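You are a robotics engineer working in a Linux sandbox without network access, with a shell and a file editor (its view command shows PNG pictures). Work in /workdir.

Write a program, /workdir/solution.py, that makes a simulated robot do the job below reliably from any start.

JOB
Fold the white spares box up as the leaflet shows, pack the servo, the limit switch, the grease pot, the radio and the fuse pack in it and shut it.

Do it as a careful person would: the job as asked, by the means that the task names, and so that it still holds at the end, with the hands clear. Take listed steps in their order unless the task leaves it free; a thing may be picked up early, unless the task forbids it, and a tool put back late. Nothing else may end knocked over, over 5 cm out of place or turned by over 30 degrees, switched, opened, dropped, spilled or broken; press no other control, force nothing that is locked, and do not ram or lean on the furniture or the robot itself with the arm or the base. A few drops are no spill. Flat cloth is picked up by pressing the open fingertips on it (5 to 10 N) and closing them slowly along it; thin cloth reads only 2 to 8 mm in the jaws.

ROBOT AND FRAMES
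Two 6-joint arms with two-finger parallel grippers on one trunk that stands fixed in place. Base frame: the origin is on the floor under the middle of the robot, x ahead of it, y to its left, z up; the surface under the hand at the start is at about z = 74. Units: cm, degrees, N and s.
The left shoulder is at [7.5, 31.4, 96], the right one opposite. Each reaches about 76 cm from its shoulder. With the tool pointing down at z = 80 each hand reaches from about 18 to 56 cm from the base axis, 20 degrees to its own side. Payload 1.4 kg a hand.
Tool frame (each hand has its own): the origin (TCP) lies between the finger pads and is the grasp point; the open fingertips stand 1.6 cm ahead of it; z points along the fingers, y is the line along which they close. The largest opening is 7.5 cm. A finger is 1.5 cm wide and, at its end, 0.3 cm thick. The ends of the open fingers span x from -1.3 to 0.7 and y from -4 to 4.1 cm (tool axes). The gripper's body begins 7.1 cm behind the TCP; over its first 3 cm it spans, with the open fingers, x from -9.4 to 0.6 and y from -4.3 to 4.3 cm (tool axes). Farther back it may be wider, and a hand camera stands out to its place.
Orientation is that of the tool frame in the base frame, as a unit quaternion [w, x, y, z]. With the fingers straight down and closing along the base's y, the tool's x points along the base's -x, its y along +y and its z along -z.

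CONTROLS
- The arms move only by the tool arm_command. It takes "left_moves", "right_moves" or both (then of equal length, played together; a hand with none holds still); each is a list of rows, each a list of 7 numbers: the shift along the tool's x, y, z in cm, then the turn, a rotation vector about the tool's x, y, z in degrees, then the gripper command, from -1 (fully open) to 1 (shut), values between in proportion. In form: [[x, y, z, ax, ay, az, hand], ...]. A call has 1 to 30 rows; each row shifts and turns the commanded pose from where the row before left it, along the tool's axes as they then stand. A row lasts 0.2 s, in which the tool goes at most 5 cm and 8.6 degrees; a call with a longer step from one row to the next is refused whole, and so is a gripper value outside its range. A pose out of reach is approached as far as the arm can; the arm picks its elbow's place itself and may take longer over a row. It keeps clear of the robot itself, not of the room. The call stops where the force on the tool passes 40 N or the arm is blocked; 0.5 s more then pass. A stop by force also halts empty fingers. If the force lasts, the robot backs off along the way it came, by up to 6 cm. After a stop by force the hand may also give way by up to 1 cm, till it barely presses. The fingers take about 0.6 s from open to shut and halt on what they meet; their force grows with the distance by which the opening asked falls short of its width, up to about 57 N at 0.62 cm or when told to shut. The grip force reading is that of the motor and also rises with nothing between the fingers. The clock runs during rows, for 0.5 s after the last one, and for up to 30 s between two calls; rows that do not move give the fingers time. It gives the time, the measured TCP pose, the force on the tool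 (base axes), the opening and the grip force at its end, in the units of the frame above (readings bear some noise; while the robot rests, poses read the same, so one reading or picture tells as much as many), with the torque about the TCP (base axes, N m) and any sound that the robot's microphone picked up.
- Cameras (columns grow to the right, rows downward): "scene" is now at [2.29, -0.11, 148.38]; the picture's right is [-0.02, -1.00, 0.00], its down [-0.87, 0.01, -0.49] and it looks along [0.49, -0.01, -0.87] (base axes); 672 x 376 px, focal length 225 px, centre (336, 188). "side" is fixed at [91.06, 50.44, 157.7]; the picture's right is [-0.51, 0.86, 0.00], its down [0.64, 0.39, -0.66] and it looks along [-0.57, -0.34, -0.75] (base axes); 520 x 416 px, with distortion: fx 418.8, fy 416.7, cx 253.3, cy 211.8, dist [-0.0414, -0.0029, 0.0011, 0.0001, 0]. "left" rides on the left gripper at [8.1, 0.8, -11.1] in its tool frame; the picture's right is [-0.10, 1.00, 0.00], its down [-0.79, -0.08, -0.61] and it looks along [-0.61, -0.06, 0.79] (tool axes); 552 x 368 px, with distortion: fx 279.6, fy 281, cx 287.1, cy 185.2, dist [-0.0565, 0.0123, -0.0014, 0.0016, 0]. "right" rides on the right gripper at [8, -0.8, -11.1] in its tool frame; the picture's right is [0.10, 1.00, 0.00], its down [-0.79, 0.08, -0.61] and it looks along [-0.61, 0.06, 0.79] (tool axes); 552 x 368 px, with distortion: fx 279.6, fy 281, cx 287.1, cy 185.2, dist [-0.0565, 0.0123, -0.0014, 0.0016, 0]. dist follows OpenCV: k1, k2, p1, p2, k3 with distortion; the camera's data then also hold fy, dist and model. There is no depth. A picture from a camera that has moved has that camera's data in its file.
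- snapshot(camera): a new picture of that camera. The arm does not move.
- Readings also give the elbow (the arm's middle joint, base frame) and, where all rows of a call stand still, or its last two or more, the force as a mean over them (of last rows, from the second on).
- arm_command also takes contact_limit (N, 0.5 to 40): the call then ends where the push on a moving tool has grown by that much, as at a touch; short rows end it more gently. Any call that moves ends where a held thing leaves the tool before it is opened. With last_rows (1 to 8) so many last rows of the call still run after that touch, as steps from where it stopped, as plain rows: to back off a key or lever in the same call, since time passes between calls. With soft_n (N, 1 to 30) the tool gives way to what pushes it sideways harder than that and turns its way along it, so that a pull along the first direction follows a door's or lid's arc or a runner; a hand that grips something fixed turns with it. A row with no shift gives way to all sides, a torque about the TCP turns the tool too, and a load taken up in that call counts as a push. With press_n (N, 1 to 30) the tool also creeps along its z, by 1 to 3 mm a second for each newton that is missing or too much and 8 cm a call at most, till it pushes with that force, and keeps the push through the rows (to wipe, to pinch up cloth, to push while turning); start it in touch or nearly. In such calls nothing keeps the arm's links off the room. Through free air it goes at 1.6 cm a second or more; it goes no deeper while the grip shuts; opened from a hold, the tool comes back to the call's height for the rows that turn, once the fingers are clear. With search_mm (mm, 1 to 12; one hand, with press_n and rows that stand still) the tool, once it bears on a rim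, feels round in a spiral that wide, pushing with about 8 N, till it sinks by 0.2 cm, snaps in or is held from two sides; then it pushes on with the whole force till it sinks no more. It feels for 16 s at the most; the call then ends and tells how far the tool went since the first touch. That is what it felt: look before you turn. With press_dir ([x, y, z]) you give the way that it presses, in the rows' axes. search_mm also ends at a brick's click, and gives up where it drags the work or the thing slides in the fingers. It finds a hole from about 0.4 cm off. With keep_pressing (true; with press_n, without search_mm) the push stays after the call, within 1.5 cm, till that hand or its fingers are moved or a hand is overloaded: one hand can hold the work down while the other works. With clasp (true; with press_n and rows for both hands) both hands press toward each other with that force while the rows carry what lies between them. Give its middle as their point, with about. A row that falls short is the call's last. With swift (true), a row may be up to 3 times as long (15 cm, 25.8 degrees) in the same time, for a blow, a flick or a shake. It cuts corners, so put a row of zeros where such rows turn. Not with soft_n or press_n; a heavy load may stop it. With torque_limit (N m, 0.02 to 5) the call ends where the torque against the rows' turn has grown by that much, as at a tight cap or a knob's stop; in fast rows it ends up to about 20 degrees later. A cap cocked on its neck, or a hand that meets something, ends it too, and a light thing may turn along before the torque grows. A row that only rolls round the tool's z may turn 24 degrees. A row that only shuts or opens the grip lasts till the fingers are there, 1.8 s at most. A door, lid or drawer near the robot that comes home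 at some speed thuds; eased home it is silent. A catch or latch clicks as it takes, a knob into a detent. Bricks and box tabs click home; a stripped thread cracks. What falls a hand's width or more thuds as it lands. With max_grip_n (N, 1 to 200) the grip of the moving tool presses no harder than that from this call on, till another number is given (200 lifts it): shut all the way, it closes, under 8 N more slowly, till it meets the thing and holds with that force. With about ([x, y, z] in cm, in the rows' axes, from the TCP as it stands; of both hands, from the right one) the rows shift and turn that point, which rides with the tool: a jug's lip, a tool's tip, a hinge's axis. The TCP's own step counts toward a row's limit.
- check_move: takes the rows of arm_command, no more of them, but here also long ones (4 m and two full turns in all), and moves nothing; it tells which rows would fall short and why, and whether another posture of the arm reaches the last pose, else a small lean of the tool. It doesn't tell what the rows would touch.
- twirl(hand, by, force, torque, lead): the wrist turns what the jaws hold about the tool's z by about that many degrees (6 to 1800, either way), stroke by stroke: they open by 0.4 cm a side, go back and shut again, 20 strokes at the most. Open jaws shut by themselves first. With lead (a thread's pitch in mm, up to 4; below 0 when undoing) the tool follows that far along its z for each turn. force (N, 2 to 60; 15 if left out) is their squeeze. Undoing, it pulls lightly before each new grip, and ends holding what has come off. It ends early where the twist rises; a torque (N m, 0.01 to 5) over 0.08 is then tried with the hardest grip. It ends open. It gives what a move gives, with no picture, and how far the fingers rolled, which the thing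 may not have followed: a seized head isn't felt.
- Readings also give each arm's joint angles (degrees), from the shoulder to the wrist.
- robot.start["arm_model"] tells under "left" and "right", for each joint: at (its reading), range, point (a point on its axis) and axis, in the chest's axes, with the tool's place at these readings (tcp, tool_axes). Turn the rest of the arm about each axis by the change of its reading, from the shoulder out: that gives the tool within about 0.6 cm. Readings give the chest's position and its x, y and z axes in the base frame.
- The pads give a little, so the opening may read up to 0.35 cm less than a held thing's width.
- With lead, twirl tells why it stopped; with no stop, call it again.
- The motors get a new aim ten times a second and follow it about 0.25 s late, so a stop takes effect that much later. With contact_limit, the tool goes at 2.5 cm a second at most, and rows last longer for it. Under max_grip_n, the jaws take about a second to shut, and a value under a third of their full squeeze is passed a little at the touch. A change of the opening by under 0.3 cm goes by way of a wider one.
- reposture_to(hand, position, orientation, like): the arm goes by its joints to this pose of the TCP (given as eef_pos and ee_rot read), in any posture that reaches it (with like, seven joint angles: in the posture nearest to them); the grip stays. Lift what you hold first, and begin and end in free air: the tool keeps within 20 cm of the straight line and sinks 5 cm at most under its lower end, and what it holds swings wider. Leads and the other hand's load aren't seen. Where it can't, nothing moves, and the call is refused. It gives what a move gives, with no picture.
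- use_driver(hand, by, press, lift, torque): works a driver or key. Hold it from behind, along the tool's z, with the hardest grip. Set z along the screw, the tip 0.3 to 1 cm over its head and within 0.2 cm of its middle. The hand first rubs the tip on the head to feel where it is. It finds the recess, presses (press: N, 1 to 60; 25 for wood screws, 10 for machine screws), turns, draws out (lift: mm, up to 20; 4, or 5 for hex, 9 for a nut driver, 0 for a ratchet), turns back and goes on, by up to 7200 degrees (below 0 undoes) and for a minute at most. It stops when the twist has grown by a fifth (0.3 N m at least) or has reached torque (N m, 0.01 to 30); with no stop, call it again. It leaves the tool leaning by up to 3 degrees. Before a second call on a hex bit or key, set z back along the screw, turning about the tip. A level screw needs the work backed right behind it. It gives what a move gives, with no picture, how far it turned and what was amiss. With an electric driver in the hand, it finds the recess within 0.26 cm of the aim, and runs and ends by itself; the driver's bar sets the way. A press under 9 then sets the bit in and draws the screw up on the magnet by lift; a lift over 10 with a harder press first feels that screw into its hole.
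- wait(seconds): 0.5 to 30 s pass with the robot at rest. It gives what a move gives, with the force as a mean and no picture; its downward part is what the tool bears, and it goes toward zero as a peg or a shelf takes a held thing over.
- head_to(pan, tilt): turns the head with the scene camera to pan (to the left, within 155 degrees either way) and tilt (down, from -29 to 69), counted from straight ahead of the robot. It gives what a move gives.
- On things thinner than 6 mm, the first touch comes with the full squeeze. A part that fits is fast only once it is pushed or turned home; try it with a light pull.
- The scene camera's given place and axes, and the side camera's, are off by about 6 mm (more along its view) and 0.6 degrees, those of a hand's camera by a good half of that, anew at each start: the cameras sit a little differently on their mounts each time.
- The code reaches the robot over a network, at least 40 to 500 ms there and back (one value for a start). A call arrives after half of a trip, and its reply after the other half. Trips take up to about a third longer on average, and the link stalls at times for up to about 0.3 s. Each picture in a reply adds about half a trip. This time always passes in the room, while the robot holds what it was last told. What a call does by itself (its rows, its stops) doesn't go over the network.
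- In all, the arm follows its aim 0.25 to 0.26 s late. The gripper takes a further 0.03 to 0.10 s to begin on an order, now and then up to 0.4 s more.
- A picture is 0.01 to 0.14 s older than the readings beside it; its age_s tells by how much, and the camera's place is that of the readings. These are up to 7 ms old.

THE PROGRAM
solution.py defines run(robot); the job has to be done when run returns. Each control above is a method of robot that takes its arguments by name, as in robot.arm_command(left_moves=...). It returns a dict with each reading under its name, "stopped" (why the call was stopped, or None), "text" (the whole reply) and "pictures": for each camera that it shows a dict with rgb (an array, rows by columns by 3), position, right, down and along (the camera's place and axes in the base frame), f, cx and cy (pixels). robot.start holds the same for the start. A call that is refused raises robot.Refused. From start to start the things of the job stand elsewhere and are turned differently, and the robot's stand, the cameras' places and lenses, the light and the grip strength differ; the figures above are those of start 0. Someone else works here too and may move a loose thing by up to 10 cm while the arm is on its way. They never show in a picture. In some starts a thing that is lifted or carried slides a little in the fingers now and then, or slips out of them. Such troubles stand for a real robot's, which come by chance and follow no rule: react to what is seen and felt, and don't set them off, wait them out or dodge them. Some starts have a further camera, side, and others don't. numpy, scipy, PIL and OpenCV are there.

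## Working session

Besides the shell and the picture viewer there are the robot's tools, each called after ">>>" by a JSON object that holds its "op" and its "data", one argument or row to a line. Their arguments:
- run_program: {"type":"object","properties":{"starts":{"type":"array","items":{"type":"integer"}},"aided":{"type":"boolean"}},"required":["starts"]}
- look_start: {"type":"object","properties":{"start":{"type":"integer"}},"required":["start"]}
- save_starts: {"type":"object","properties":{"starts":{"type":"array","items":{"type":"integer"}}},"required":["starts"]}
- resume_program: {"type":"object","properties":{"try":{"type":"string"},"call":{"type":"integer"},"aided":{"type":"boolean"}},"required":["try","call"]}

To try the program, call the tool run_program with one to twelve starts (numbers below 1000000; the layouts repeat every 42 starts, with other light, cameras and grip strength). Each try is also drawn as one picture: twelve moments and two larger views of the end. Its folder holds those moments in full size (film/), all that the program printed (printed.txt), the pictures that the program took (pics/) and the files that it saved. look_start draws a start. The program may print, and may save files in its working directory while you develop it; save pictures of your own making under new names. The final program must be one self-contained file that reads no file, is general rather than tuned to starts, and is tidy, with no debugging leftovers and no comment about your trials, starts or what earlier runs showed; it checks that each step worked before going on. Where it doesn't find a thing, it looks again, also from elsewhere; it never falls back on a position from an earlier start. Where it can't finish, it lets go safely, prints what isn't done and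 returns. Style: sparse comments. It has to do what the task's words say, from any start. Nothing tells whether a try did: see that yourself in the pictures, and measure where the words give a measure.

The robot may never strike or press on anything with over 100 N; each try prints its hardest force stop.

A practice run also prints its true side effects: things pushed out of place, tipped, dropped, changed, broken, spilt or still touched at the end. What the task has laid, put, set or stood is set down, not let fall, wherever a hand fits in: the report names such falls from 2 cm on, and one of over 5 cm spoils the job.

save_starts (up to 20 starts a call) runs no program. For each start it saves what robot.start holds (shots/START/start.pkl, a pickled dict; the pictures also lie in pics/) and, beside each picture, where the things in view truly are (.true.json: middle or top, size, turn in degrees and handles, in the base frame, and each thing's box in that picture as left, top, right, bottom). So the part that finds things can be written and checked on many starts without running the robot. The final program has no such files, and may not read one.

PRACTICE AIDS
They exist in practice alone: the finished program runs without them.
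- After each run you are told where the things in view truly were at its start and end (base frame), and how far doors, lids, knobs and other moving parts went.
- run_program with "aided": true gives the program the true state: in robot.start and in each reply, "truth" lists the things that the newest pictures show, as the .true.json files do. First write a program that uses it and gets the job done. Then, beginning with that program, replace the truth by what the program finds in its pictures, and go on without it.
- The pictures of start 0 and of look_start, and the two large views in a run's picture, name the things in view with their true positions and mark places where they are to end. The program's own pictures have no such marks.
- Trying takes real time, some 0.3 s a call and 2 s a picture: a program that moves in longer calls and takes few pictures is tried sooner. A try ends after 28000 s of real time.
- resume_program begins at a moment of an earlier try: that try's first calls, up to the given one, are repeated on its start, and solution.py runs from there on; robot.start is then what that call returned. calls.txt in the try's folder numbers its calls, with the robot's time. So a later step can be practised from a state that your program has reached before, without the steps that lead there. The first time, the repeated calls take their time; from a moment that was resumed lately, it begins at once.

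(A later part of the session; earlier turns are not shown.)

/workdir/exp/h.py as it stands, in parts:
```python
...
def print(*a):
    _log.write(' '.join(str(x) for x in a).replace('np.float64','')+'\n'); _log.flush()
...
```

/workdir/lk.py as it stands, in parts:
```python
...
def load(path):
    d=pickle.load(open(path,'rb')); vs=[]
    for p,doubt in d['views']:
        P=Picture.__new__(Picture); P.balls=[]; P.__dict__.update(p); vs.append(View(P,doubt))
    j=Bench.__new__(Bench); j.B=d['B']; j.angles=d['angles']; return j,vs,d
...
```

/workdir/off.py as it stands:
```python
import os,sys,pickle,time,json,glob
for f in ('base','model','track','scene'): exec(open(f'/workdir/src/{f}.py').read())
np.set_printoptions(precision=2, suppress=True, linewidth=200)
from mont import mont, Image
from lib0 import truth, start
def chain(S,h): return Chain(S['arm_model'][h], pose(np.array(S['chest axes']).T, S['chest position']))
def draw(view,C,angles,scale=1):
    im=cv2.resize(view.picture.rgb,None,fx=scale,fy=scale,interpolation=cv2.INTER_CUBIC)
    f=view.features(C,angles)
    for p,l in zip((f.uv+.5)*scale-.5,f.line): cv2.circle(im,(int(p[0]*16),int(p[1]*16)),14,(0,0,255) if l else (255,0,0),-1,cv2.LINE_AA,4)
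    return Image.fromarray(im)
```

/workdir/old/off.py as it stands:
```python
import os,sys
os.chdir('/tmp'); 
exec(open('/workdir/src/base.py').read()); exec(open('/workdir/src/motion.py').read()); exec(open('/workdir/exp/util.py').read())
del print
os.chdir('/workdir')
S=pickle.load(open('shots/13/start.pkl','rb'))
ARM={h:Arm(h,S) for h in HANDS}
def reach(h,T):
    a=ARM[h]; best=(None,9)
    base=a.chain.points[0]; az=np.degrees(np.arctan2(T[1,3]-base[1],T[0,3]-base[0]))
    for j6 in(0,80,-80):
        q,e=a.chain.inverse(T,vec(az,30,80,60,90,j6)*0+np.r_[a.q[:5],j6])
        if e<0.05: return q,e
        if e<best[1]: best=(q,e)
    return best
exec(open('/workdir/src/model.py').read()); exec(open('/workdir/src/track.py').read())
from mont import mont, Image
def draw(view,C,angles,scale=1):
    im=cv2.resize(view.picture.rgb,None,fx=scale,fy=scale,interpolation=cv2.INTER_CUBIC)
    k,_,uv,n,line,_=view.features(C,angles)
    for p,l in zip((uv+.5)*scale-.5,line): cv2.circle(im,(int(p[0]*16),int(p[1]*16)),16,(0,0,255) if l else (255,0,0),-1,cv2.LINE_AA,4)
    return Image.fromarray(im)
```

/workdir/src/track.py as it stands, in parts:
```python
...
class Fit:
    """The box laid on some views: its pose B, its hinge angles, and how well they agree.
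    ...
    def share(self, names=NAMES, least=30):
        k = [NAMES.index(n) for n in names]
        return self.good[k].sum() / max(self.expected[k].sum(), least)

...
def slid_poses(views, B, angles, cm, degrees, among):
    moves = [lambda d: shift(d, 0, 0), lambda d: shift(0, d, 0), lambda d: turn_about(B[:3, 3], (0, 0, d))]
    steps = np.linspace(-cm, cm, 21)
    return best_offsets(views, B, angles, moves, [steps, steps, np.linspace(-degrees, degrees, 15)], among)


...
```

```bash
cd /workdir && cat > /tmp/c2.py <<'EOF'
exec(open('/workdir/lk.py').read().split("if __name__")[0])
import glob
ps=[]
for r in ('079_start46','079_start57','079_start66','079_start62','079_start67','079_start76','079_start77','079_start81','078_start42','078_start43','078_start69','078_start73'):
    p=max(glob.glob(f'/workdir/runs/{r}/look_*.pkl'),key=lambda s:int(s.split('_')[-1][:-4])); ps.append(p)
for p in ps:
    j,vs,d=load(p)
    out=[]
    for slope in (150,156,160,164,168,172,176,180):
        a={**j.angles,'back':88,'lid':slope-88,'flap':88,'wing+':90,'wing-':90}
        gs=[j.B]+slid_poses(vs,j.B,a,1.5,5,None)
        f=max((Fit(vs,B,a,slide=1.0,reaches=(4,3,2)) for B in gs),key=lambda f:f.merit)
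        out.append('%3.0f/%.2f'%(f.merit,f.share()))
    print(p[14:],round(d['T']['back']+d['T']['lid']),' '.join(out))
EOF
OMP_NUM_THREADS=1 python3 /tmp/c2.py; cat exp/full.py
```

```text
079_start46/look_1008.pkl 170  64/0.55  59/0.55  75/0.62  96/0.71 119/0.85 117/0.86 122/0.88 148/0.79
079_start57/look_1093.pkl 171  50/0.54  76/0.64  70/0.64  96/0.74 117/0.89 110/0.73 119/0.77 127/0.74
079_start66/look_963.pkl 169  33/0.45  80/0.61  92/0.65 103/0.65 130/0.77 109/0.72  79/0.58 103/0.62
079_start62/look_919.pkl 180  32/0.45  47/0.52  66/0.57  94/0.64  95/0.65 101/0.66 133/0.75 154/0.79
079_start67/look_858.pkl 181  85/0.58  94/0.61  92/0.61  82/0.58  76/0.59  73/0.60 100/0.69 171/0.79
079_start76/look_1096.pkl 182  48/0.50  54/0.56  54/0.57  97/0.66 100/0.68  86/0.63 112/0.70 175/0.87
079_start77/look_927.pkl 181  91/0.62  92/0.63  98/0.66 100/0.67  84/0.65  89/0.68 115/0.78 179/0.92
079_start81/look_929.pkl 181 112/0.65  94/0.63  99/0.65  99/0.66  79/0.63  90/0.67 115/0.77 190/0.94
078_start42/look_923.pkl 181 122/0.68 115/0.67 107/0.65 111/0.66  93/0.65  89/0.65 130/0.76 189/0.82
078_start43/look_871.pkl 180 106/0.64  93/0.60  94/0.61  84/0.59  86/0.64  95/0.66 131/0.73 175/0.82
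078_start69/look_910.pkl 180  62/0.55  81/0.62  84/0.64  89/0.66  71/0.64  99/0.80 108/0.82 199/0.97
078_start73/look_875.pkl 181 110/0.65 108/0.65 104/0.64 107/0.66 104/0.69 110/0.72 116/0.74 202/0.85
_eat=Spy.eat
def _eat2(s,r):
    old={n:(s.T[n][0] if n=='box' else s.T[n]['centre']) for n in ITEMS+['box'] if n in s.T}
    _eat(s,r)
    for n,p in old.items():
        q=s.T[n][0] if n=='box' else s.T[n]['centre']
        d=np.linalg.norm(np.subtract(p,q))
        if d>2.5 and s.__dict__.get('doing') not in (n,'slide'): print('   MOVED',s.calls,n,p,q)
Spy.eat=_eat2
def _wrap(name,f):
    g=getattr(Job,name)
    def h(j,*a,**k):
        f(j,*a,**k); return g(j,*a,**k)
    setattr(Job,name,h)
def _w(j,*names,frame=None,doing=None): j.watch=names; j.frame=frame; j.robot.doing=doing
def _sweep(j,way,most):
    n=way.touches[0]; _w(j,*((n,) if n!='roll' else ('top','inner')),frame=way.H)
    print(f'[{j.robot.calls}] sweep {n} {way.arm.hand} at {way.angle:.0f} side {way.side} pitch {way.pitch} top {way.top} spot {way.H[:2,3]}')
_wrap('sweep',_sweep)
_wrap('slide_box',lambda j,g:(_w(j,doing='slide'),print(f'[{j.robot.calls}] slide to ({g[0,3]:.1f},{g[1,3]:.1f},{yaw_of(g):.0f})')))
_wrap('fold_ear',lambda j,n,w,h:(_w(j,n,'side'+n[-1]),print(f'[{j.robot.calls}] ear {n} {w.arm.hand}')))
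_wrap('lift_front',lambda j,w,h:(_w(j,'front','top','inner','front ear+','front ear-',frame=hinge_frame('front')),print(f'[{j.robot.calls}] lift front')))
_wrap('tuck_roll',lambda j,w,h:(_w(j,'front','top','inner','front ear+','front ear-',frame=hinge_frame('front')),print(f'[{j.robot.calls}] tuck')))
_wrap('seat_top',lambda j,w:(_w(j,'front','top','inner'),print(f'[{j.robot.calls}] seat')))
_wrap('shift_part',lambda j,n,g=None:print(f'NOTE shift {n[:5]}'))
_wrap('grasp',lambda j,n,p:(_w(j,doing=n),print(f'[{j.robot.calls}] grasp {n} {p.arm.hand} {p.kind}')))
for _n in ('hoist','raise_back','tuck_flap'):
    _wrap(_n,lambda j,*a,_n=_n:(_w(j,'top','back','lid','flap','wing+','wing-','back ear+','back ear-',frame=hinge_frame('back') if _n=='tuck_flap' else None),print(f'[{j.robot.calls}] {_n}')))
class Abort(Exception): pass
_tuck=Job.tuck_flap
def _tuck2(j,push,guide):
    print('NOTE path','B' if len(push.widths)>8 and 1.4<push.widths[-7]<1.8 else 'A','cost',round(push.cost,1))
    if not SABOTAGE or j.__dict__.get('sabotaged') or int(abs(j.robot.start['left_eef_pos'][1])*100+0.5)%3==0: return _tuck(j,push,guide)
    j.sabotaged=True; go=j.go; last=j.B@push.poses[-1]
    def go2(arm,*goals,**k):
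        if arm is push.arm and len(goals)==1 and isinstance(goals[0],tuple) and np.allclose(goals[0][0],last): raise Abort()
        return go(arm,*goals,**k)
    j.go=go2
    try: _tuck(j,push,guide)
    except Abort:
        print('NOTE sabotage',tv(j)); j.take(j.robot.wait(seconds=12)); poses=j.B@guide.poses
        go(guide.arm,poses[3],speed=6); j.back_off(push,80); go(guide.arm,poses[0],speed=8)
    del j.go
Job.tuck_flap=_tuck2
SABOTAGE=True
_look3=Bench.look
def _look4(j,*a,**k):
    f=_look3(j,*a,**k); save(j,str(j.robot.calls),True); return f
Bench.look=_look4
RESUME=None; UNTIL=8
def run(robot):
    global _t0
    if RESUME:
        def far(r): return sum(apart(a['read'],reading(robot.start,a['hand']))[0] for a in pickle.load(open(f'/workdir/runs/{r[0]}/ck_{r[1]}.pkl','rb'))[1])
        r=min(RESUME,key=far); print('resume',r,far(r),time.strftime('%H:%M:%S'))
        j=restore(Job,robot,f'runs/{r[0]}/ck_{r[1]}.pkl',r[1])
        for a in j.arms: a.update(j.robot.last)
        globals().get('before',lambda j:None)(j)
    else: j=Job(Spy(robot)); j.stage=0
    try:
        for text,stage in j.stages()[j.stage:UNTIL]:
            stage(); j.stage+=1; print('==== DONE',j.stage,text,j.robot.calls,time.strftime('%H:%M'),'cpu',round(time.process_time())); save(j,str(j.robot.calls),True)
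            if j.stage==1: report(j,'survey'); print('edge',j.edge,{n:(P[:2,3],truly(j,n)[:28]) for n,P in j.loose.items()})
    except (Trouble,robot.Refused) as e:
        print('STOP',e); snap(j,'scene','left','right')
        try: j.give_up()
        except Trouble as e: print('STOP2',e)
```

```bash
cd /workdir && cat src/motion.py
```

```text
TIP = vec(0.2, 0, 1.52)
OPEN = 7.5
STIFFNESS = vec(470, 620, 450, 60, 24, 21)  # of the joints, in N cm a degree


def hand_pieces(width):
    """The corners of the hand's convex pieces in the tool frame: two fingers, body, camera and wrist."""
    w = width / 2
    finger = [(0.6, w, 1.6), (-0.3, w + 0.3, 1.6), (0.6, w + 1, -1.4), (-3.2, w + 0.6, -1.4), (-8.5, w + 1.6, -5.5),
              (0.6, w + 1.6, -5.5), (0.6, w, -7), (-8.5, w, -7)]
    halves = [[(-9.4, 5.2, -7.1), (0.6, 5.2, -7.1), (-9.4, 5.2, -10), (0.6, 5.2, -10), (-8, 3, -14), (-0.8, 3, -14)],
              [(0.6, 1.5, -12), (6, 2.6, -9), (10.3, 2.6, -10), (9, 2.6, -14)],
              [(-8, 3, -14), (-0.8, 3, -14), (-8, 4, -27), (-0.8, 4, -27)]]
    mirror = vec(1, -1, 1)
    return [np.array(finger), finger * mirror] + [np.r_[half, half * mirror] for half in halves]


def hand_points(width):
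    return np.concatenate(hand_pieces(width))


@functools.lru_cache(None)
def hand_cloud(width):
    """Points all over the hand, and which of them belong to the fingers."""
    clouds = []
    for corners in hand_pieces(width):
        P = np.concatenate([np.linspace(a, b, int(np.linalg.norm(b - a)) + 2) for a, b in itertools.combinations(corners, 2)])
        P = np.r_[corners, P]
        clouds.append(np.r_[corners, P[np.unique(np.floor(P / 2), axis=0, return_index=True)[1]]])
    cloud = np.concatenate(clouds)
    return cloud, np.arange(len(cloud)) < len(clouds[0]) + len(clouds[1])


def spread(poses, points):
    """The points carried by each of an array of poses."""
    return points @ np.swapaxes(poses[..., :3, :3], -1, -2) + poses[..., None, :3, 3]


def hand_pose(frame, tip, side, roll=0.0, pitch=0.0, twist=0.0, at=TIP):
    """A tool pose in some frame: the jaws close along its x and the camera is toward side times its y.

    roll leans the hand's body toward -x and pitch leans it toward the camera; twist turns it all about the upright.
    """
    R = rot((0, 0, twist)) @ rot((0, -roll, 0)) @ rot((-side * pitch, 0, 0)) @ rot((0, 0, 90 * side)) @ rot((180, 0, 0))
    return frame @ pose(R, np.asarray(tip, float) - R @ at)


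def reading(reply, hand):
    w, x, y, z = reply[hand + '_ee_rot']
    return pose(Rotation.from_quat([x, y, z, w]).as_matrix(), reply[hand + '_eef_pos'])


class Arm:
    """One arm. goal and now are true poses; aim and read are what the robot takes them for."""

    def __init__(self, hand, start):
        self.hand = hand
        self.side = 1 if hand == 'left' else -1
        self.chain = Chain(start['arm_model'][hand], pose(np.array(start['chest axes']).T, start['chest position']))
        self.offsets = np.zeros(6)
        self.mount_error = np.eye(4)
        self.update(start)
        self.start_afresh()
        self.opening = OPEN
        self.busy = False

    def update(self, reply):
        self.read = reading(reply, self.hand)
        self.joints = reply[self.hand + '_joint angles']
        self.q = np.array(self.joints)[self.chain.used]
        self.width = reply[self.hand + '_width']
        self.squeeze = reply[self.hand + '_gripper_force']
        self.force = np.array(reply[self.hand + '_wrist_force'])

    def start_afresh(self):
        self.aim, self.goal, self.trim, self.load = self.read, self.now, np.zeros(3), np.zeros(2)
        self.unsure = True

    def correction(self, q, offsets):
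        return self.chain.forward(q + offsets) @ inv(self.chain.forward(q))

    @property
    def now(self):
        return self.correction(self.q, self.offsets) @ self.read

    def command(self):
        """The aim that brings the hand to its goal while the two fingertips bear down with their load."""
        q = self.chain.inverse(self.goal)[0]
        _, points, axes = self.chain.frames(q)
        tips = apply(self.goal, TIP + np.outer((-1, 1), (0, self.opening / 2, 0)))
        torque = sum((np.cross(tip - points, (0, 0, load)) * axes).sum(1) for tip, load in zip(tips, self.load))
        return shift(*self.trim) @ self.correction(q, -self.offsets - torque / STIFFNESS) @ self.goal

    def rows(self, track):
        rows = []
        for self.goal, self.opening, self.load in track:
            step = inv(self.aim) @ self.command()
            move, turn = step[:3, 3], unrot(step[:3, :3])
            move = move * min(1, 4.95 / (np.linalg.norm(move) + 1e-9))
            turn = turn * min(1, 8.55 / (np.linalg.norm(turn) + 1e-9))
            self.aim = self.aim @ pose(rot(turn), move)
            rows.append([float(x) for x in (*move, *turn, np.clip(1 - 2 * self.opening / OPEN, -1, 1))])
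        return rows

    def balls(self):
        """Balls (x, y, z, radius) that fill the arm from shoulder to wrist."""
        joints = self.chain.frames(self.q + self.offsets)[1][1:5]
        return [(*p, 4.5) for a, b in zip(joints, joints[1:]) for p in np.linspace(a, b, 12)]

    def room(self, poses, width=OPEN, bend=0):
        """For each pose, the degrees left to a joint's limit or the elbow's least bend; below 0 where the trunk is in the way."""
        q, room = self.chain.inverse(poses)
        q = q - self.offsets
        room = np.minimum(room, np.minimum(self.chain.hi[3] - q[..., 3], q[..., 2] - self.chain.straight - bend))
        P = spread(poses, hand_points(width))
        trunk = np.maximum(P[..., 0] - 16.5, P[..., 2] - 93).min(-1)
        shoulder = (np.linalg.norm(P[..., :2] - self.chain.points[0, :2], axis=-1) - 11).min(-1)
        return np.minimum(room, 4 * np.minimum(trunk, shoulder))

    def raised(self, T, height):
        """The pose lifted till all of the hand is above height; drawn in or tipped outward where the arm needs that."""
        inward = unit(np.r_[self.chain.points[0, :2] - T[:2, 3], 0])
        best, least = None, np.inf
        for back, tip in itertools.product(range(0, 13, 2), range(0, 49, 4)):
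            if back + tip / 4 < least:
                U = shift(*back * inward) @ turn_about(T[:3, 3], tip * np.cross((0, 0, 1), inward)) @ T
                U = shift(0, 0, max(0, TABLE + height - apply(U, hand_points(OPEN))[:, 2].min())) @ U
                room = self.room(np.array([blend(T, U, 0.5), U]))
                cost = back + tip / 4 + 10 * np.maximum((1, 2.9) - room, 0).sum()
                if cost < least:
                    best, least = U, cost
        return best


class Rig:
    """Both arms and the cameras."""

    def __init__(self, robot):
        self.robot = robot
        self.arms = [Arm(h, robot.start) for h in HANDS]
        self.scene_error = np.eye(4)
        self.heard = ''
        self.force_stops = 0

    def other(self, arm):
        return self.arms[self.arms[0] is arm]

    def take(self, reply):
        for arm in self.arms:
            arm.update(reply)
        self.heard += reply.get('heard') or ''
        return reply

    def play(self, tracks, carrying=False, **options):
        """Runs lists of (true pose, opening, load), one entry a row. Returns why it ended early, or None."""
        n = max(len(t) for t in tracks.values())
        tracks = {arm: t + [t[-1]] * (n - len(t)) for arm, t in tracks.items()}
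        first, repeats = 0, 2
        while first < n:
            moves = {arm.hand + '_moves': arm.rows(track[first:first + 30]) for arm, track in tracks.items()}
            reply = self.take(self.robot.arm_command(**moves, **options))
            trouble = reply['stopped']
            self.force_stops += 'force' in (trouble or '')
            for arm in self.arms:
                short = [line for line in reply['text'].split('\n') if line.startswith(arm.hand + ' hand')]
                if reply['stopped'] or short and (np.array(apart(arm.aim, arm.read)) > (2, 5)).any():
                    arm.start_afresh()
                    trouble = trouble or short[0]
                arm.unsure |= bool(short)
            lost = re.search(r'row (\d+).*held thing left', trouble or '')
            if trouble and (carrying or not lost):
                return trouble
            repeats -= bool(lost)
            first += int(lost.group(1)) - (repeats >= 0) if lost else 30
        return None

    def track(self, arm, goals, speed, width=None, rest=0, load=None):
        """Rows through the goals at speed cm a second, the opening going evenly to each (pose, opening)."""
        rows, A, w = [], arm.goal, arm.opening if width is None else width
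        for goal in goals:
            B, w1 = goal if isinstance(goal, tuple) else (goal, w)
            cm, degrees = apart(A, B)
            n = max(1, int(np.ceil(max(5 * cm / speed, degrees / min(7.5, speed)) - 0.05)))
            rows += [(blend(A, B, i / n), w + (w1 - w) * i / n) for i in range(1, n + 1)]
            A, w = B, w1
        rows += [(A, w)] * rest
        loads = np.linspace(arm.load, arm.load if load is None else load, len(rows) + 1)[1:]
        return [(*row, share) for row, share in zip(rows, loads)]

    def go(self, arm, *goals, speed=10.0, width=None, rest=0, load=None, **options):
        return self.play({arm: self.track(arm, goals, speed, width, rest, load)}, **options)

    def jaws(self, arm, width, rest=3, **options):
        return self.go(arm, width=width, rest=rest, **options)

    def settle(self, arm, within=0.12):
        """Trims the aim till the hand stands where it was sent."""
        gain, last = 0.9, np.zeros(3)
        for _ in range(3):
            miss = apply(arm.goal, TIP) - apply(arm.now, TIP)
            if np.abs(miss).max() < within:
                break
            gain, last = gain * (0.45 if miss @ last < -0.4 * last @ last else 1), miss
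            arm.trim = np.clip(arm.trim + gain * miss, -1.2, 1.2)
            self.go(arm, rest=1)

    def press(self, arm, load, gap=0.0):
        """Lowers the hand by the gap that is left, and makes its two fingertips bear down with these forces."""
        stopped = gap and self.go(arm, shift(0, 0, -gap - 0.15) @ arm.goal, speed=2.5)
        deeper = 0.02 * (sum(load) - max(arm.load.sum(), arm.force[2]))
        stopped = stopped or self.go(arm, shift(0, 0, -deeper) @ arm.goal, load=np.array(load, float), rest=3)
        for _ in range(3):
            if stopped or abs(self.sinking(arm)) < 0.14:
                break
            stopped = self.go(arm, shift(0, 0, -self.sinking(arm)) @ arm.goal, speed=2.5)
        return stopped

    def sinking(self, arm):
        """How much deeper a hand has to go to bear down with its load."""
        return float(np.clip((arm.load.sum() - arm.force[2]) / 22, -0.3, 0.3))

    def route(self, arm, goal, height, width):
        """Rows up to where all of the hand is above height, over by the joints, and down to the goal."""
        for extra in (0, 2, 4, 7):
            A, B = arm.raised(arm.goal, height + extra), arm.raised(goal, height + extra)
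            qa, qb = arm.chain.inverse(np.array([A, B]))[0]
            n = int(np.ceil(max(apart(A, B)[0] / 1.5, np.abs(qb - qa).max() / 3, 1)))
            way = [arm.chain.forward(qa + (qb - qa) * i / n) for i in range(1, n + 1)]
            if min(apply(T, hand_points(OPEN))[:, 2].min() for T in way) > TABLE + height - 1:
                break
        kept = [A]
        for T, after in zip(way, way[1:]):
            cm, degrees = apart(kept[-1], after)
            if cm > 4.2 or degrees > 7.5:
                kept.append(T)
        rows = self.track(arm, [A], 14)
        n = int(np.ceil(apart(B, goal)[0] / 2.2)) + 1
        way = kept[1:] + [blend(B, goal, 1 - (1 - i / n) ** 1.6) for i in range(n + 1)]
        return rows + [(T, arm.opening if width is None else width, np.zeros(2)) for T in way]

    def pin_aim(self, arm, goal=None):
        """Rows are steps from the commanded pose; after a stop this makes that pose known again, here or at a near goal."""
        arm.start_afresh()
        if goal is not None:
            arm.goal = goal
            arm.aim = arm.command()
        x, y, z, w = map(float, Rotation.from_matrix(arm.aim[:3, :3]).as_quat())
        try:
            self.take(self.robot.reposture_to(hand=arm.hand, position=arm.aim[:3, 3].tolist(), orientation=[w, x, y, z],
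                                              like=list(arm.joints)))
            arm.unsure = False
        except self.robot.Refused as e:
            print('REFUSED', e)
            arm.start_afresh()

    def travel(self, goals, height, width=None):
        """Takes each arm to its goal over everything that is lower than height."""
        for _ in range(3):
            for arm in goals:
                arm.trim = np.zeros(3)
                if arm.unsure:
                    self.pin_aim(arm)
            self.play({arm: self.route(arm, goal, height, width) for arm, goal in goals.items()})
            for arm, goal in goals.items():
                if arm.unsure and (np.array(apart(arm.now, goal)) < (5, 12)).all():
                    self.pin_aim(arm, goal)
            goals = {arm: goal for arm, goal in goals.items() if (np.array(apart(arm.now, goal)) > (1.8, 5)).any()}
            if not goals:
                return
            for arm in goals:
                arm.start_afresh()
        raise Trouble('a hand did not get where it was sent')

    def picture(self, arm=None):
        """A picture from an arm's camera or else from the head's, with its pose corrected."""
        name = arm.hand if arm else 'scene'
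        picture = Picture(self.robot.snapshot(camera=name)['pictures'][name])
        if arm:
            picture.T = arm.correction(arm.q, arm.offsets) @ picture.given @ arm.mount_error
        else:
            picture.T = picture.given @ self.scene_error
        picture.balls = [ball for other in self.arms if other is not arm for ball in other.balls()]
        return picture
```

```bash
cd /workdir && grep -h "grasp" runs/07[89]_start*/printed.txt | sed -E 's/^\[[0-9]+\] //' | sort | uniq -c | sort -k3,4 -k1,1nr | head -70; for s in 54 75; do echo == $s; grep -nE "grasp|NOTE|slide to|STOP|DONE [56]|MOVED" runs/079_start$s/printed.txt | tail -32 | cut -c1-110; done
```

```text
== 54
== 75
```

```bash
cd /workdir && cat src/folds.py
```

```text
LEVEL = -2.5  # the roll that puts one fingertip on the card and the other on the table
TOED = -5.0  # the same, with the tip on the table sure to touch
GRIPPED = 0.12  # shut jaws read wider than this with card between them
SPOTS = {'side': (-6, 0, 6), 'wing': (-2, 0, 2), 'flap': (-4, 0, 4), 'roll': (-2, 0, 2), 'fron': (-3, 0, 3)}


def crease_frames(name, angles):
    """Hinge frames at the places along a flap where a hand may work."""
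    return [hinge_frame(name, angles) @ shift(0, y + {'wing+': 1.2, 'wing-': -1.2}.get(name, 0), 0) for y in SPOTS[name[:4]]]


def about_crease(H, degrees):
    """The turn that folds the panel of this hinge frame on by so many degrees."""
    return turn_about(apply(H, (0, 0, CARD / 2)), -H[:3, 1] * degrees)


def jaw_pose(frame, inner, outer, y, side, pitch):
    """The pose and opening that put the two fingertips at these (x, z) of a frame."""
    (a, b), (c, d) = inner, outer
    return hand_pose(frame, ((a + c) / 2, y, (b + d) / 2), side, bearing(d - b, c - a), pitch), float(np.hypot(c - a, d - b))


def rolled(way, anchor, roll, width):
    """The hand's pose in the box frame with one fingertip on the card, anchor cm inside the crease."""
    return hand_pose(way.H, (-anchor, 0, CARD), way.side, roll, way.pitch, at=TIP - vec(0, way.side * width / 2, 0))


def tip_loads(way, outer):
    """The push of each fingertip, when the one outside the flap bears this share."""
    return vec(1 - outer, outer)[::way.side] * way.force


def sweeping_ways(name, angles):
    """One fingertip bears on the card inside a flap, while the hand rolls about it and the other one lifts the flap."""
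    length, angle = panel_length(name), np.clip(angles[name], 0, 90)
    outer = length * cos(angle) + 0.4 + 0.7 * sin(angle)
    anchor = 1.25 if name == 'roll' else min(7.4 - outer, length + 1.3)
    tops = (43,) if name == 'roll' else (29,) if angle < 8 else (42, 33) if angle < 50 else (35,)
    ways = []
    for H, side, pitch, top in itertools.product(crease_frames(name, angles), (1, -1), (-12, 0, 12, 24), tops):
        way = Way(abs(pitch) / (5 if angle < 8 else 12) + (tops[0] - top) / 4, [], 6.0, family(name), apply(H, (-anchor, 0, 0)),
                  H=H, side=side, pitch=pitch, top=top, anchor=anchor, span=anchor + outer, length=length, angle=angle, roll=0)
        start = rolled(way, anchor, 0, way.span)
        way.poses = np.array([shift(0, 0, length * sin(angle) + 2) @ start, start, rolled(way, anchor, top / 2, way.span - 1),
                              rolled(way, anchor, top, 4)])
        if name == 'roll':
            way.touches = way.touches + ['front ear+', 'front ear-']
            way.cost += abs(H[0, 3]) + 3 * (pitch < 10) - abs(pitch) / 8
        ways.append(way)
    return ways


def ear_ways(arm, name, angles, most):
    """The jaws take an ear from above and turn it in. To reach farther, they may hold its wall upright meanwhile."""
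    H, wall, ways = hinge_frame(name), PANELS[name][0], []
    up, out = H[:3, 1] * np.sign(H[0, 1] * H[0, 3]), H[:3, 0]
    edge_on = pose(np.array([np.cross(out, up), out, up]).T, apply(H, (0, 0, CARD / 2)))
    turns = np.r_[np.linspace(angles[name], most, 12), np.linspace(0.9 * most, 0.58 * most, 4)]
    for first, last in ((min(angles[wall] + 5, 90),) * 2, (92, 88)):
        walls = np.interp(turns - angles[name], (0, 40), (first, last))
        ears = np.array([panel_poses({wall: a, name: b})[NAMES.index(name)] for a, b in zip(walls, turns)])
        for side, pitch in itertools.product((1, -1), (-15, 0, 12, 24, 33)):
            path = ears @ hand_pose(edge_on, (0, 3.9, 0.8) if side > 0 else (0, 3.2, 0.5), side, 0, pitch)
            entry = shift(np.sign(H[0, 3]) * 3.8 * (cos(angles[wall]) - cos(first)), 0, 0) @ path[0]
            ways.append(Way(abs(pitch) / 12 + (first == 92), [shift(0, 0, 3) @ entry, entry, *path[:12:2], path[11]], 2.5,
                            [name, wall], only=arm, path=path))
    return ways


def drawing_ways(angles, move):
    """The hand takes a wall that stands, leaning it in so that its fold is kept; or else it bears on the floor."""
    ways = []
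    for name in standing_walls(angles):
        for H, side, pitch in itertools.product(crease_frames(name, angles), (1, -1), (-12, 0, 12, 24, 33)):
            T = about_crease(H, angles[name] - 90) @ hand_pose(H, (0, 0, 2.8), side, np.clip(90 - angles[name], 0, 7), pitch)
            lifted = [shift(0, 0, 3) @ T, move @ shift(0, 0, 4.5) @ T]
            ways.append(Way(abs(pitch) / 12, [T, move @ T] + lifted, 3.0, [name], fixed=[0, 2], bend=20))
    for u, v, twist, pitch in itertools.product((-4, 0, 4), (1, 5), range(0, 360, 30), (0, 15, 28)) if not ways else ():
        T = hand_pose(np.eye(4), (u, v, CARD), 1, 0, pitch, twist)
        ways.append(Way(pitch / 12 + abs(u) / 4, [T, move @ T, shift(0, 0, 3) @ T], 7.5, fixed=[0, 2]))
    return ways


def holding_ways(arm, end, depths):
    """Shut jaws bear on the card at these distances from one end of the floor, leaning away from it."""
    H = hinge_frame(end)
    ways = []
    for x, y, side, pitch in itertools.product(depths, (-3, 0, 3), (1, -1), (0, 14, 26)):
        T = hand_pose(H, (-x, y, CARD), side, 26, pitch)
        ways.append(Way(pitch / 12 + abs(y) / 6 + (max(depths) - x) / 2, [T, shift(0, 0, 7) @ T], 0.0, only=arm, bears=T[:3, 3]))
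    return ways


def seating_ways(arm):
    """Shut jaws bear on the top of the front wall, and leave the room over the box free."""
    ways = []
    for twist, pitch in itertools.product(range(0, 360, 30), (0, 12, 24)):
        T = hand_pose(np.eye(4), (0, -8.85, 5.2), 1, 0, pitch, twist)
        if apply(T, hand_points(0.0))[:, 1].max() < -2:
            ways.append(Way(pitch / 24 + abs(sin(twist)), [T, shift(0, 0, 7) @ T], 0.0, NAMES, only=arm, bears=T[:3, 3]))
    return ways


def carried(grip, start, front, lean):
    """Where a hand that took the upright roll-over at one angle of the front wall goes, for another one and a lean inward."""
    inner = NAMES.index('inner')
    before, after = (panel_poses({'front': f, 'roll': 90 + tilt - f})[inner] for f, tilt in ((start, 0), (front, lean)))
    return after @ inv(before) @ grip


def lifting_ways(arm, angles):
    """The jaws take the roll-over, crease it by leaning inward, and draw the front wall up by it."""
    start, ways = max(angles['front'], 0), []
    rise = shift(0, WALL * (1 - cos(start)), WALL * sin(start))
    for H, side, pitch, lean in itertools.product(rise @ np.array(crease_frames('roll', {})), (1, -1), (-12, 0, 12, 24), (42, 34)):
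        poses = [hand_pose(H, tip, side, 0, pitch) for tip in ((2.5, 0, 0.4), (2.5, 0, 3.5), (0, 0, 2.7))]
        poses += [carried(poses[2], start, front, lean) for front in (0, 45, 85)]
        ways.append(Way(abs(pitch) / 12 + (42 - lean) / 4, poses + [poses[4] @ shift(0, 0, -4)], 3.0,
                        family('front') + ['front ear+', 'front ear-'], only=arm, H=H, side=side, pitch=pitch, lean=lean))
    return ways


def tucking_tips():
    """The (x, z) of the fingertip that folds the roll-over down, and of the one that backs the front wall.

    The wall is set nearly upright first, and leans out a little till the roll-over has passed over the ears.
    """
    tips = [((8, 7.2), (9, 7.2)), ((0.6, 7.5), (6.4, 3.4)), ((-0.7, 8), (3, 4.1)), ((-2.4, 8.3), (0.9, 4.4))]
    for a in range(62, 173, 10):
        x, z, radius = (np.interp(a, (62, 115, 170), values) for values in ((0.8, 0.9, -0.45), (5.7, 5.6, 5.45), (3.75, 3.5, 3.3)))
        inner = x - radius * sin(a) + 0.15 * cos(a), z + radius * cos(a) + 0.15 * sin(a)
        tips.append((inner, (0.3 + 0.7 * max(x, 0), np.clip(inner[1] - 0.3, 2.2, 3.9))))
    return tips


def tucking_ways(arm):
    """The jaws fold the roll-over down near one end; then the hand leans along the wall and its body bears on the top."""
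    H = hinge_frame('front')
    ways = []
    for side, pitch in itertools.product((1, -1), (-24, -12, 0, 12, 24)):
        path = [jaw_pose(H, *tips, 4.5 * side, side, pitch) for tips in tucking_tips()]
        seat = hand_pose(H, (-0.35, 4.5 * side, 3.3), side, 0, -30)
        shove = [hand_pose(H, (x, 4.5 * side, 4.3), side, -40, pitch) for x in (7, 0)]
        poses = [path[k][0] for k in (0, 1, 2, 3, 8, -1)] + [seat, shift(0, 0, 3) @ path[0][0], shift(0, 0, 5) @ seat]
        ways.append(Way(abs(pitch) / 12, poses, 4.2, NAMES, vec(0, -4, 0), only=arm, fixed=[0, 1], path=path, seat=seat,
                        shove=np.array(shove)))
    return ways


class Folder(Planner):
    def hover(self, arm, goal, width):
        """Takes a hand to the goal over the top of the box, after taking the other one out of the way."""
        other = self.other(arm)
        if not (other.busy or self.parked(other)):
            self.park(other)
        self.travel({arm: goal}, self.height(), width)

    def approach(self, arm, goal, above, width, **options):
        self.hover(arm, shift(0, 0, above) @ goal, width)
        self.go(arm, goal, speed=4, **options)
        self.settle(arm)

    def lift_off(self, arm, cm):
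        """Takes the load off a hand that bears down, and raises it."""
        rows = self.track(arm, [shift(0, 0, 0.02 * arm.load.sum()) @ arm.goal], 10, rest=2, load=(0, 0))
        arm.load = np.zeros(2)
        self.play({arm: rows + self.track(arm, [shift(0, 0, cm + 0.5) @ arm.goal], 10)[1:]}, max_grip_n=200)

    def slide_box(self, goal):
        """Draws the box over the table, as far toward the goal as one hand reaches."""
        for share in (1, 0.6, 0.3):
            end = blend(self.B, goal, share)
            ways = drawing_ways(self.angles, inv(self.B) @ end)
            way = self.best([w for w in ways if w.clear(self.angles)])
            if way:
                break
        else:
            raise Trouble('the box could not be moved')
        arm, start = way.arm, self.B @ way.poses[0]
        if way.touches:
            self.approach(arm, start, 3, 3.0)
            self.jaws(arm, 0, rest=4, max_grip_n=200)
        else:
            self.approach(arm, shift(0, 0, 0.4) @ start, 1.5, OPEN)
            self.press(arm, (4, 4), 0.4)
        touch, move = arm.now, end @ inv(self.B)
        self.go(arm, move @ arm.goal, speed=5)
        miss = (move @ touch - arm.now)[:3, 3]
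        self.go(arm, shift(miss[0], miss[1], 0) @ arm.goal, speed=3)
        moved = arm.now @ inv(touch) @ self.B
        self.B = planar(*moved[:2, 3], yaw_of(moved), TABLE)
        if way.touches:
            self.let_go(arm)
        else:
            arm.goal = shift(*(arm.now[:2, 3] - arm.goal[:2, 3]), 0) @ arm.goal
            self.lift_off(arm, 5)
        self.look(arm, slide=2.5)

    def set_down(self, way):
        """Puts the fingertips on either side of a flap's edge and bears down. Tells whether that went well."""
        arm, flat = way.arm, way.angle < 8
        roll = TOED if flat else LEVEL
        start = self.B @ rolled(way, way.anchor, roll, way.span)
        self.approach(arm, shift(0, 0, 0.45) @ start, way.length * sin(way.angle) + 1.2, way.span)
        if flat:
            self.press(arm, (4.5, 4.5), 0.45)
            self.go(arm, (arm.goal @ shift(0, -0.55 * way.side, 0), way.span - 1.2), rest=3, max_grip_n=20)
            way.anchor = np.clip(arm.width - way.length * cos(way.angle), way.anchor - 0.7, way.anchor)
        stopped = self.press(arm, 0.88 * tip_loads(way, 0.4)) if flat else self.press(arm, 0.62 * tip_loads(way, 0), 0.45)
        way.sunk = way.level = (self.B @ rolled(way, way.anchor, roll, arm.width) - arm.goal)[2, 3]
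        way.origin = 0.0
        way.origin = self.inside(way) - way.anchor
        return not stopped

    def inside(self, way):
        """How far inside the crease the inner fingertip stands."""
        return -apply(inv(self.B @ way.H) @ way.arm.now, TIP - vec(0, way.side * way.arm.width / 2, 0))[0] - way.origin

    def roll_to(self, way, roll, width, jaws=None, pull=0.3, **options):
        """Rolls the hand about its inner fingertip, and keeps that one's push up."""
        way.sunk += 0.7 * self.sinking(way.arm)
        way.roll = roll
        goal = shift(0, 0, -way.sunk) @ self.B @ rolled(way, way.anchor + pull, roll, width)
        options.setdefault('load', tip_loads(way, 0))
        return self.go(way.arm, goal, speed=2.5, width=jaws or width, **options)

    def bear(self, way):
        """Puts the whole load on the inner fingertip."""
        before = way.arm.goal[2, 3]
        stopped = self.press(way.arm, tip_loads(way, 0))
        way.sunk = way.level = way.sunk + before - way.arm.goal[2, 3]
        return stopped

    def prise(self, way):
        """Rolls the hand while its jaws pinch the edge of a flap that lies flat."""
        arm = way.arm
        jaws = arm.width - 2
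        for roll, force, load in ((TOED, 7, arm.load), (0, 14, tip_loads(way, 0))):
            if self.roll_to(way, roll, arm.width - 0.05, jaws, 0.1 * (roll > TOED), load=load, rest=2 * (roll == TOED), max_grip_n=force):
                return False
            if arm.squeeze < 1.5:
                return False
        way.sunk += 0.7 * self.sinking(arm)
        way.roll = way.top
        arc = [rolled(way, way.anchor + 0.1, roll, arm.width - 0.4 * (roll / 30) ** 2) for roll in np.linspace(0, way.top, 5)[1:]]
        return not self.go(arm, *shift(0, 0, -way.sunk) @ self.B @ np.array(arc), speed=6.5, width=jaws, max_grip_n=18)

    def roll_up(self, way, most):
        """Rolls the hand while its jaws press on a raised flap's edge; lays the flap over once the edge has slid up the pad."""
        arm = way.arm
        for roll in np.linspace(LEVEL, way.top, 5):
            steep = np.degrees(np.arcsin(min(sin(way.angle) + way.anchor / way.length * sin(roll - LEVEL), sin(79))))
            width = way.anchor * cos(roll) + way.length * cos(steep)
            jaws = max(width - 1.2, way.anchor * cos(roll) + 0.85)
            force = 12 if steep > 52 else 8.5
            if roll == LEVEL:
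                stopped = self.roll_to(way, roll, width, jaws, load=arm.load, rest=4, max_grip_n=force) or self.bear(way)
            else:
                stopped = self.roll_to(way, roll, width, jaws if jaws < arm.opening - 0.32 else arm.opening, max_grip_n=force)
            if stopped:
                return False
        inside = self.inside(way)
        if arm.width - inside * cos(roll) > way.length * cos(64) or inside < 2.6:
            return True
        radius = min(0.75 * way.length, inside * sin(way.top))
        for angle in np.arange(roll + 85, most + 12, 12).clip(0, most):
            turned = about_crease(np.eye(4), angle)
            tip, edge = (apply(turned, (r, 0, z))[[0, 2]] + (inside, -CARD) for r, z in ((radius, 0), (way.length, CARD)))
            if edge @ tip < 0:
                break
            if self.roll_to(way, bearing(tip[1], tip[0]), np.linalg.norm(tip), pull=0.8, max_grip_n=30):
                return False
        return True

    def sweep(self, way, most):
        """Works a flap up as far as one placing of the hand allows, and keeps it there so that the fold sets."""
        arm = way.arm
        if self.set_down(way) and (self.prise(way) if way.angle < 8 else self.roll_up(way, most)):
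            self.take(self.robot.wait(seconds=5))
            span = min(way.anchor + way.length + 0.3, OPEN)
            steps = ((way.roll, arm.width + 0.5, way.sunk - 0.1), (way.roll / 2, span, way.level - 0.15), (4, span, way.level - 0.3))
            self.go(arm, *[(shift(0, 0, -sunk) @ self.B @ rolled(way, way.anchor, r, w), w) for r, w, sunk in steps],
                    speed=7, load=arm.load / 2)
        else:
            self.jaws(arm, min(arm.width + 2, OPEN), max_grip_n=200)
        self.lift_off(arm, way.length + 1)

    def stand_up(self, way, length, angle, rise=0.0):
        """Takes a half raised flap between the jaws, which set it upright as they shut."""
        arm, H = way.arm, self.B @ way.H
        depth = min(length * sin(angle) - 0.25, 2.4)
        low = length * sin(angle) + CARD / 2 - depth
        ends = length * cos(angle), low * cos(angle) / sin(angle)
        outer = max(ends) + (0.7 if angle < 45 else 1.3)
        inner = min(ends) - 1.3 if angle > 30 else -0.5
        self.approach(arm, hand_pose(H, ((outer + inner) / 2, 0, low), way.side, 0, way.pitch), depth + 1, outer - inner)
        self.jaws(arm, 0, rest=3, max_grip_n=9)
        tips = [((length - depth / sin(a) / 2) * cos(a), 0, (length + rise) * sin(a) + CARD / 2 - depth)
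                for a in np.linspace(angle, 90, 5)[1:]]
        self.go(arm, *[hand_pose(H, tip, way.side, 0, way.pitch) for tip in tips], speed=2.5, max_grip_n=22)
        self.jaws(arm, 0, rest=2, max_grip_n=200)
        return arm.squeeze > 10 and GRIPPED < arm.width < 0.45

    def fold_ear(self, name, way, hold):
        arm, path = way.arm, self.B @ way.path
        self.hold_down(hold)
        self.approach(arm, self.B @ way.poses[1], 3, 4.0)
        self.go(arm, (path[0], 1.5), (path[0], 0), speed=3, rest=4, max_grip_n=200)
        changed = {PANELS[name][0]: (30, 100)}
        if arm.width > GRIPPED:
            self.go(arm, *path[1:12], speed=8)
            changed = {name: (55 if arm.width > GRIPPED else -10, 120)}
            self.take(self.robot.wait(seconds=4))
            self.go(arm, *path[12:], speed=8)
        self.let_go(arm)
        self.release(hold.arm)
        self.look(arm, changed=changed)

    def raise_flap(self, name, most, enough, later=()):
        """Folds up a flap that lies on the table, till it rests at enough degrees. A way that gains nothing is dropped."""
        dropped, stops = set(), self.force_stops
        for _ in range(16):
            before = self.angles[name]
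            if before >= enough - len(dropped):
                return
            ways = sweeping_ways(name, self.angles)
            ahead = later or [sweeping_ways(name, {**self.angles, name: 75})]
            try:
                way = self.choose([w for w in ways if (w.side, w.pitch) not in dropped], later=ahead)
            except Trouble:
                way = self.choose(ways, later=ahead)
            way.force = max((26 if before < 8 else 25) - 3 * (self.force_stops - stops), 17)
            self.sweep(way, most)
            highest = before + 15 if way.roll < 5 else 45 if before < 8 else 105 if most else 50
            self.look(way.arm, changed={name: (0, highest)})
            if self.angles[name] < before + 2:
                dropped.add((way.side, way.pitch))
        raise Trouble(f'the {name} did not fold up')

    def let_go(self, arm, width=2.5, rise=4.5):
        self.jaws(arm, width, rest=2)
        self.go(arm, shift(0, 0, rise) @ arm.goal)

    def front_arm(self):
        return self.arms[int(self.B[1, 1] > 0)]

    def back_arm(self):
        return self.other(self.front_arm())

    def hold_down(self, way, force=14):
        self.approach(way.arm, shift(0, 0, 0.4) @ self.B @ way.poses[0], 1.5, 0.0)
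        self.press(way.arm, (force / 2, force / 2), 0.4)
        way.arm.busy = True

    def seat_top(self, way):
        """Presses the top of the front wall down as far as it goes, and keeps the box held by it."""
        self.hold_down(way, 16)
        for force in (14, 9):
            self.press(way.arm, (force, force))
            self.take(self.robot.wait(seconds=4))

    def release(self, arm):
        self.lift_off(arm, 7)
        arm.busy = False

    def lift_front(self, way, hold):
        """Creases the roll-over and draws the front wall up by it."""
        arm, start = way.arm, max(self.angles['front'], 0)
        self.hold_down(hold)
        held = self.stand_up(way, panel_length('roll'), start + self.angles['roll'], 0.5)
        if held:
            grip = inv(self.B) @ arm.goal
            bend = [(start * (1 - s), way.lean * s) for s in np.linspace(0, 1, 7)[1:]]
            for part, seconds in ((bend, 6), ([(a, way.lean) for a in np.linspace(0, 85, 9)[1:]], 4)):
                self.go(arm, *[self.B @ carried(grip, start, *angles) for angles in part], speed=5)
                self.take(self.robot.wait(seconds=seconds))
            held = arm.width > GRIPPED
            self.go(arm, *[self.B @ carried(grip, start, a, way.lean) for a in (72, 60, 48)], speed=6)
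        self.jaws(arm, 3.0, rest=2)
        self.go(arm, arm.goal @ shift(0, 0, -4.5))
        self.release(hold.arm)
        self.look(arm, changed={'front': (25, 65), 'roll': (40, 90)} if held else {'front': (0, 60), 'roll': (0, 90)})
        if self.angles['roll'] < 25:
            self.angles['roll'] = min(self.angles['roll'], 7)  # too low for the jaws: it has to be prised up further

    def roll_over(self, way):
        """Folds the roll-over down over the ears. Tells whether it went in without a jam."""
        arm, path = way.arm, [(self.B @ T, width) for T, width in way.path]
        self.approach(arm, path[0][0], 2, path[0][1])
        if self.angles['front'] < 44:
            self.go(arm, *[(T, 0.0) for T in self.B @ way.shove], speed=6)
            self.take(self.robot.wait(seconds=6))
            self.go(arm, self.B @ way.shove[0], path[0], speed=7)
        self.go(arm, *path[1:4], speed=4, max_grip_n=200)
        for goal in path[4:]:
            if arm.squeeze > 6 and arm.width > 4.8:
                return False
            self.go(arm, goal, speed=3)
            for _ in range(3):
                if max(arm.force[2], arm.squeeze) < 21:
                    break
                self.take(self.robot.wait(seconds=3))
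            if arm.force[2] > 26:
                return False
            arm.trim = arm.trim + 0.7 * vec(1, 1, arm.force[2] < 17) * (apply(arm.goal, TIP) - apply(arm.now, TIP))
        return True

    def click_in(self, way):
        """Holds the roll-over in with the jaws, and presses on its top with the hand's body."""
        arm = way.arm
        for width in (0.86, 0.78, 0.92):
            self.jaws(arm, 0.6, rest=16)
            arm.trim = np.zeros(3)
            self.go(arm, self.B @ way.seat, speed=5, width=1.4)
            self.settle(arm, 0.25)
            self.jaws(arm, width, rest=5)
            self.go(arm, rest=28, press_n=30, press_dir=(-arm.read[2, :3]).tolist())
            self.jaws(arm, 1.3, rest=10)
            self.pin_aim(arm)
            if 'click' in self.heard:
                return

    def tuck_roll(self, way, hold):
        """Folds the roll-over down and presses its tabs into their slots. Tells whether they clicked."""
        self.hold_down(hold)
        self.heard = ''
        if self.roll_over(way):
            self.click_in(way)
        self.let_go(way.arm, max(way.arm.width + 1.5, 3.0), 7)
        self.release(hold.arm)
        clicked = 'click' in self.heard
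        if clicked:
            self.angles.update({'front': 90, 'roll': 180, 'side+': 89, 'side-': 89, 'front ear+': 90, 'front ear-': 90})
        self.look(way.arm, changed=None if clicked else {'front': (0, 95), 'roll': (30, 135)})
        return clicked
```

```bash
cd /workdir && ls runs/079_start54 | grep -v -E "^(look|ck)_" | head; cat sm; cat tr
```

```text
calls.txt
film
film.png
log.txt
pics
printed.txt
solution.py
trace.txt
#!/usr/bin/env python3
"""compact view of logs: ./sm 072 [starts...]"""
import sys,glob,re
pre=sys.argv[1]; ds=sorted(glob.glob(f'/workdir/runs/{pre}*'),key=lambda d:int(d.split('start')[1]))
if len(sys.argv)>2: ds=[d for d in ds if d.split('start')[1] in sys.argv[2:]]
AB=lambda n:n.replace('front ear','fe').replace('back ear','be').replace('side','s').replace('wing','w')
for d in ds:
    out=[]; lastw=None
    for l in open(d+'/log.txt'):
        l=l.rstrip()
        m=re.match(r'\[(\d+)\] sweep (\S+) (\w)\w+ at (\S+) side (\S+) pitch (\S+)',l)
        if m:
            if lastw!=m[2]: out.append(f'[{m[1]}]{AB(m[2])}:')
            lastw=m[2]; out.append(f'{m[3]}{m[6] if m[6]!="0" else ""}'); continue
        m=re.match(r'\[(\d+) \d+r\] look (?:left|right)? ?(.*?) ?B=\((.*?)\)(.*) share (\S+)',l)
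        if m:
            ang=dict(re.findall(r'((?:front|back) ear[+-]|[a-z]+[+-]?)=(\S+)',m[4]))
            s=','.join(ang.get(n,'0') for n in m[2].split(',') if n)
            s=re.sub(r'(-?\d+)/(-?\d+)(\??)',lambda k:k[0] if abs(int(k[1])-int(k[2]))>5 and not k[3] else k[1],s)
            if float(m[5])<0.7: s+=f'(sh{m[5]})'
            if s: out.append('→'+s)
            continue
        m=re.match(r'\[(\d+)\] slide to \((.*)\)',l)
        if m: out.append(f'>({m[2]})'); continue
        m=re.match(r'\[(\d+)\] (.*)',l)
        if m:
            t=m[2]
            if t.startswith('close'):
                k=re.search(r'merit (\S+)',t); out.append('m'+k[1]); continue
            lastw=None; out.append(f'[{m[1]}]'+AB(t).replace(' left','L').replace(' right','R').replace('ear ','')); continue
        if l.startswith('===='): out.append('|'+l.split()[2]+'|'); continue
        m=re.match(r'\s+!! (\d+) (.*)',l)
        if m:
            t=m[2]; k='lost' if 'held thing' in t else 'FORCE' if 'force on' in t else 'reach' if 'out of reach' in t else t[:70]
            if k!='lost': out.append(f'!{m[1]}{k}')
            continue
        m=re.match(r'\s+♪ (\d+) (.*)',l)
        if m: out.append('♪'+re.sub(r"heard: |[\[\]']",'',m[2])[:24]); continue
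        if l.startswith(('STOP','   MOVED','REFUSED','NOTE')): out.append(l.strip()[:110])
    p=open(d+'/printed.txt').read().strip().split('\n')
    if any('Traceback' in x for x in p): out.append('CRASH '+p[-1][:80])
    print(d.split('/')[-1][4:]+':',' '.join(out).replace(' →','→'))
#!/usr/bin/env python3
import sys,re
d,a,b=sys.argv[1],int(sys.argv[2]),int(sys.argv[3]); arm=sys.argv[4] if len(sys.argv)>4 else None; pat=sys.argv[5] if len(sys.argv)>5 else '.'
for l in open(f'/workdir/runs/{d}/trace.txt'):
    n=int(l.split()[0])
    if a<=n<=b and re.search(pat,l):
        p=l.rstrip().split(' |'); h=p[0].split()
        rest=[x for x in p[1:] if arm in (None,'b') or x[0]==arm]
        if rest or 'STOP' in l: print(h[0],h[1].split('<')[0][:7],*h[2:],*[x[2:] if arm in('l','r') else x for x in rest], 'STOP' if 'STOP' in l and not any('STOP' in x for x in rest) else '')
```

```bash
cd /workdir && grep -h "] grasp" runs/07[89]_start*/log.txt | sed -E 's/^\[[0-9]+\] grasp //; s/np\.[A-Za-z_]+//g; s/ (left|right)//' | awk '{k=$0; sub(/,.*/,"",k); print k}' | sort | uniq -c | awk '{$1=$1; printf "%s; ", $0}'; echo; ./sm 079 54 75 | sed -E 's/.*\|5\|/|5|/; s/np\.[A-Za-z_]+//g' | cut -c1-1500
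```

```text
6 fuse pack (0; 5 fuse pack (12; 7 fuse pack (24; 3 fuse pack (33; 3 fuse pack (41; 1 fuse pack (50; 2 grease pot (-15; 11 grease pot (0; 1 grease pot (12; 4 grease pot (24; 4 grease pot (33; 1 grease pot (41; 2 grease pot (50; 13 limit switch (0; 3 limit switch (12; 6 limit switch (24; 1 limit switch (33; 2 limit switch (41; 1 limit switch (45; 1 radio (-15; 19 radio (0; 4 radio (12; 4 radio (24; 2 radio (33; 1 radio (41; 1 servo (-15; 24 servo (0; 1 servo (24; 1 servo (33; 9 servo (50; 
|5| [830]grasp servoR (0, ) m1.24 m1.44 [852]grasp limit switchR (0, False) m1.37 m1.38 [872]grasp grease potR (0, ) m1.57 m1.37 [894]grasp radioL (24, ) m1.21 m1.48 [914]grasp fuse packL (41, ) m1.31 m1.47 NOTE shift fuse STOP the fuse pack is out of reach
|5| [726]grasp servoR (33, ) m1.32 m1.16 [751]grasp limit switchR (41, ) m1.18→(sh0.67) m0.70 >(43.9,18.3,176) [786]grasp grease potR (41, True) m0.75→(sh0.66)→(sh0.67) m1.10 NOTE shift radio [812]grasp radioL (41, ) m1.25 m1.08 NOTE shift radio [827]grasp radioL (0, ) m1.19 m1.16 NOTE shift radio [839]grasp radioL (0, ) m1.22 m1.16 NOTE shift radio [851]grasp radioL (0, ) m1.21 m1.16 NOTE shift radio [863]grasp radioL (0, ) m1.24 m1.14 NOTE shift radio [875]grasp radioL (0, ) m1.19 m1.16 NOTE shift radio [887]grasp radioL (0, ) m1.21 m1.14 NOTE shift radio [899]grasp radioL (0, ) m1.22 m1.13 STOP the radio could not be packed
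```

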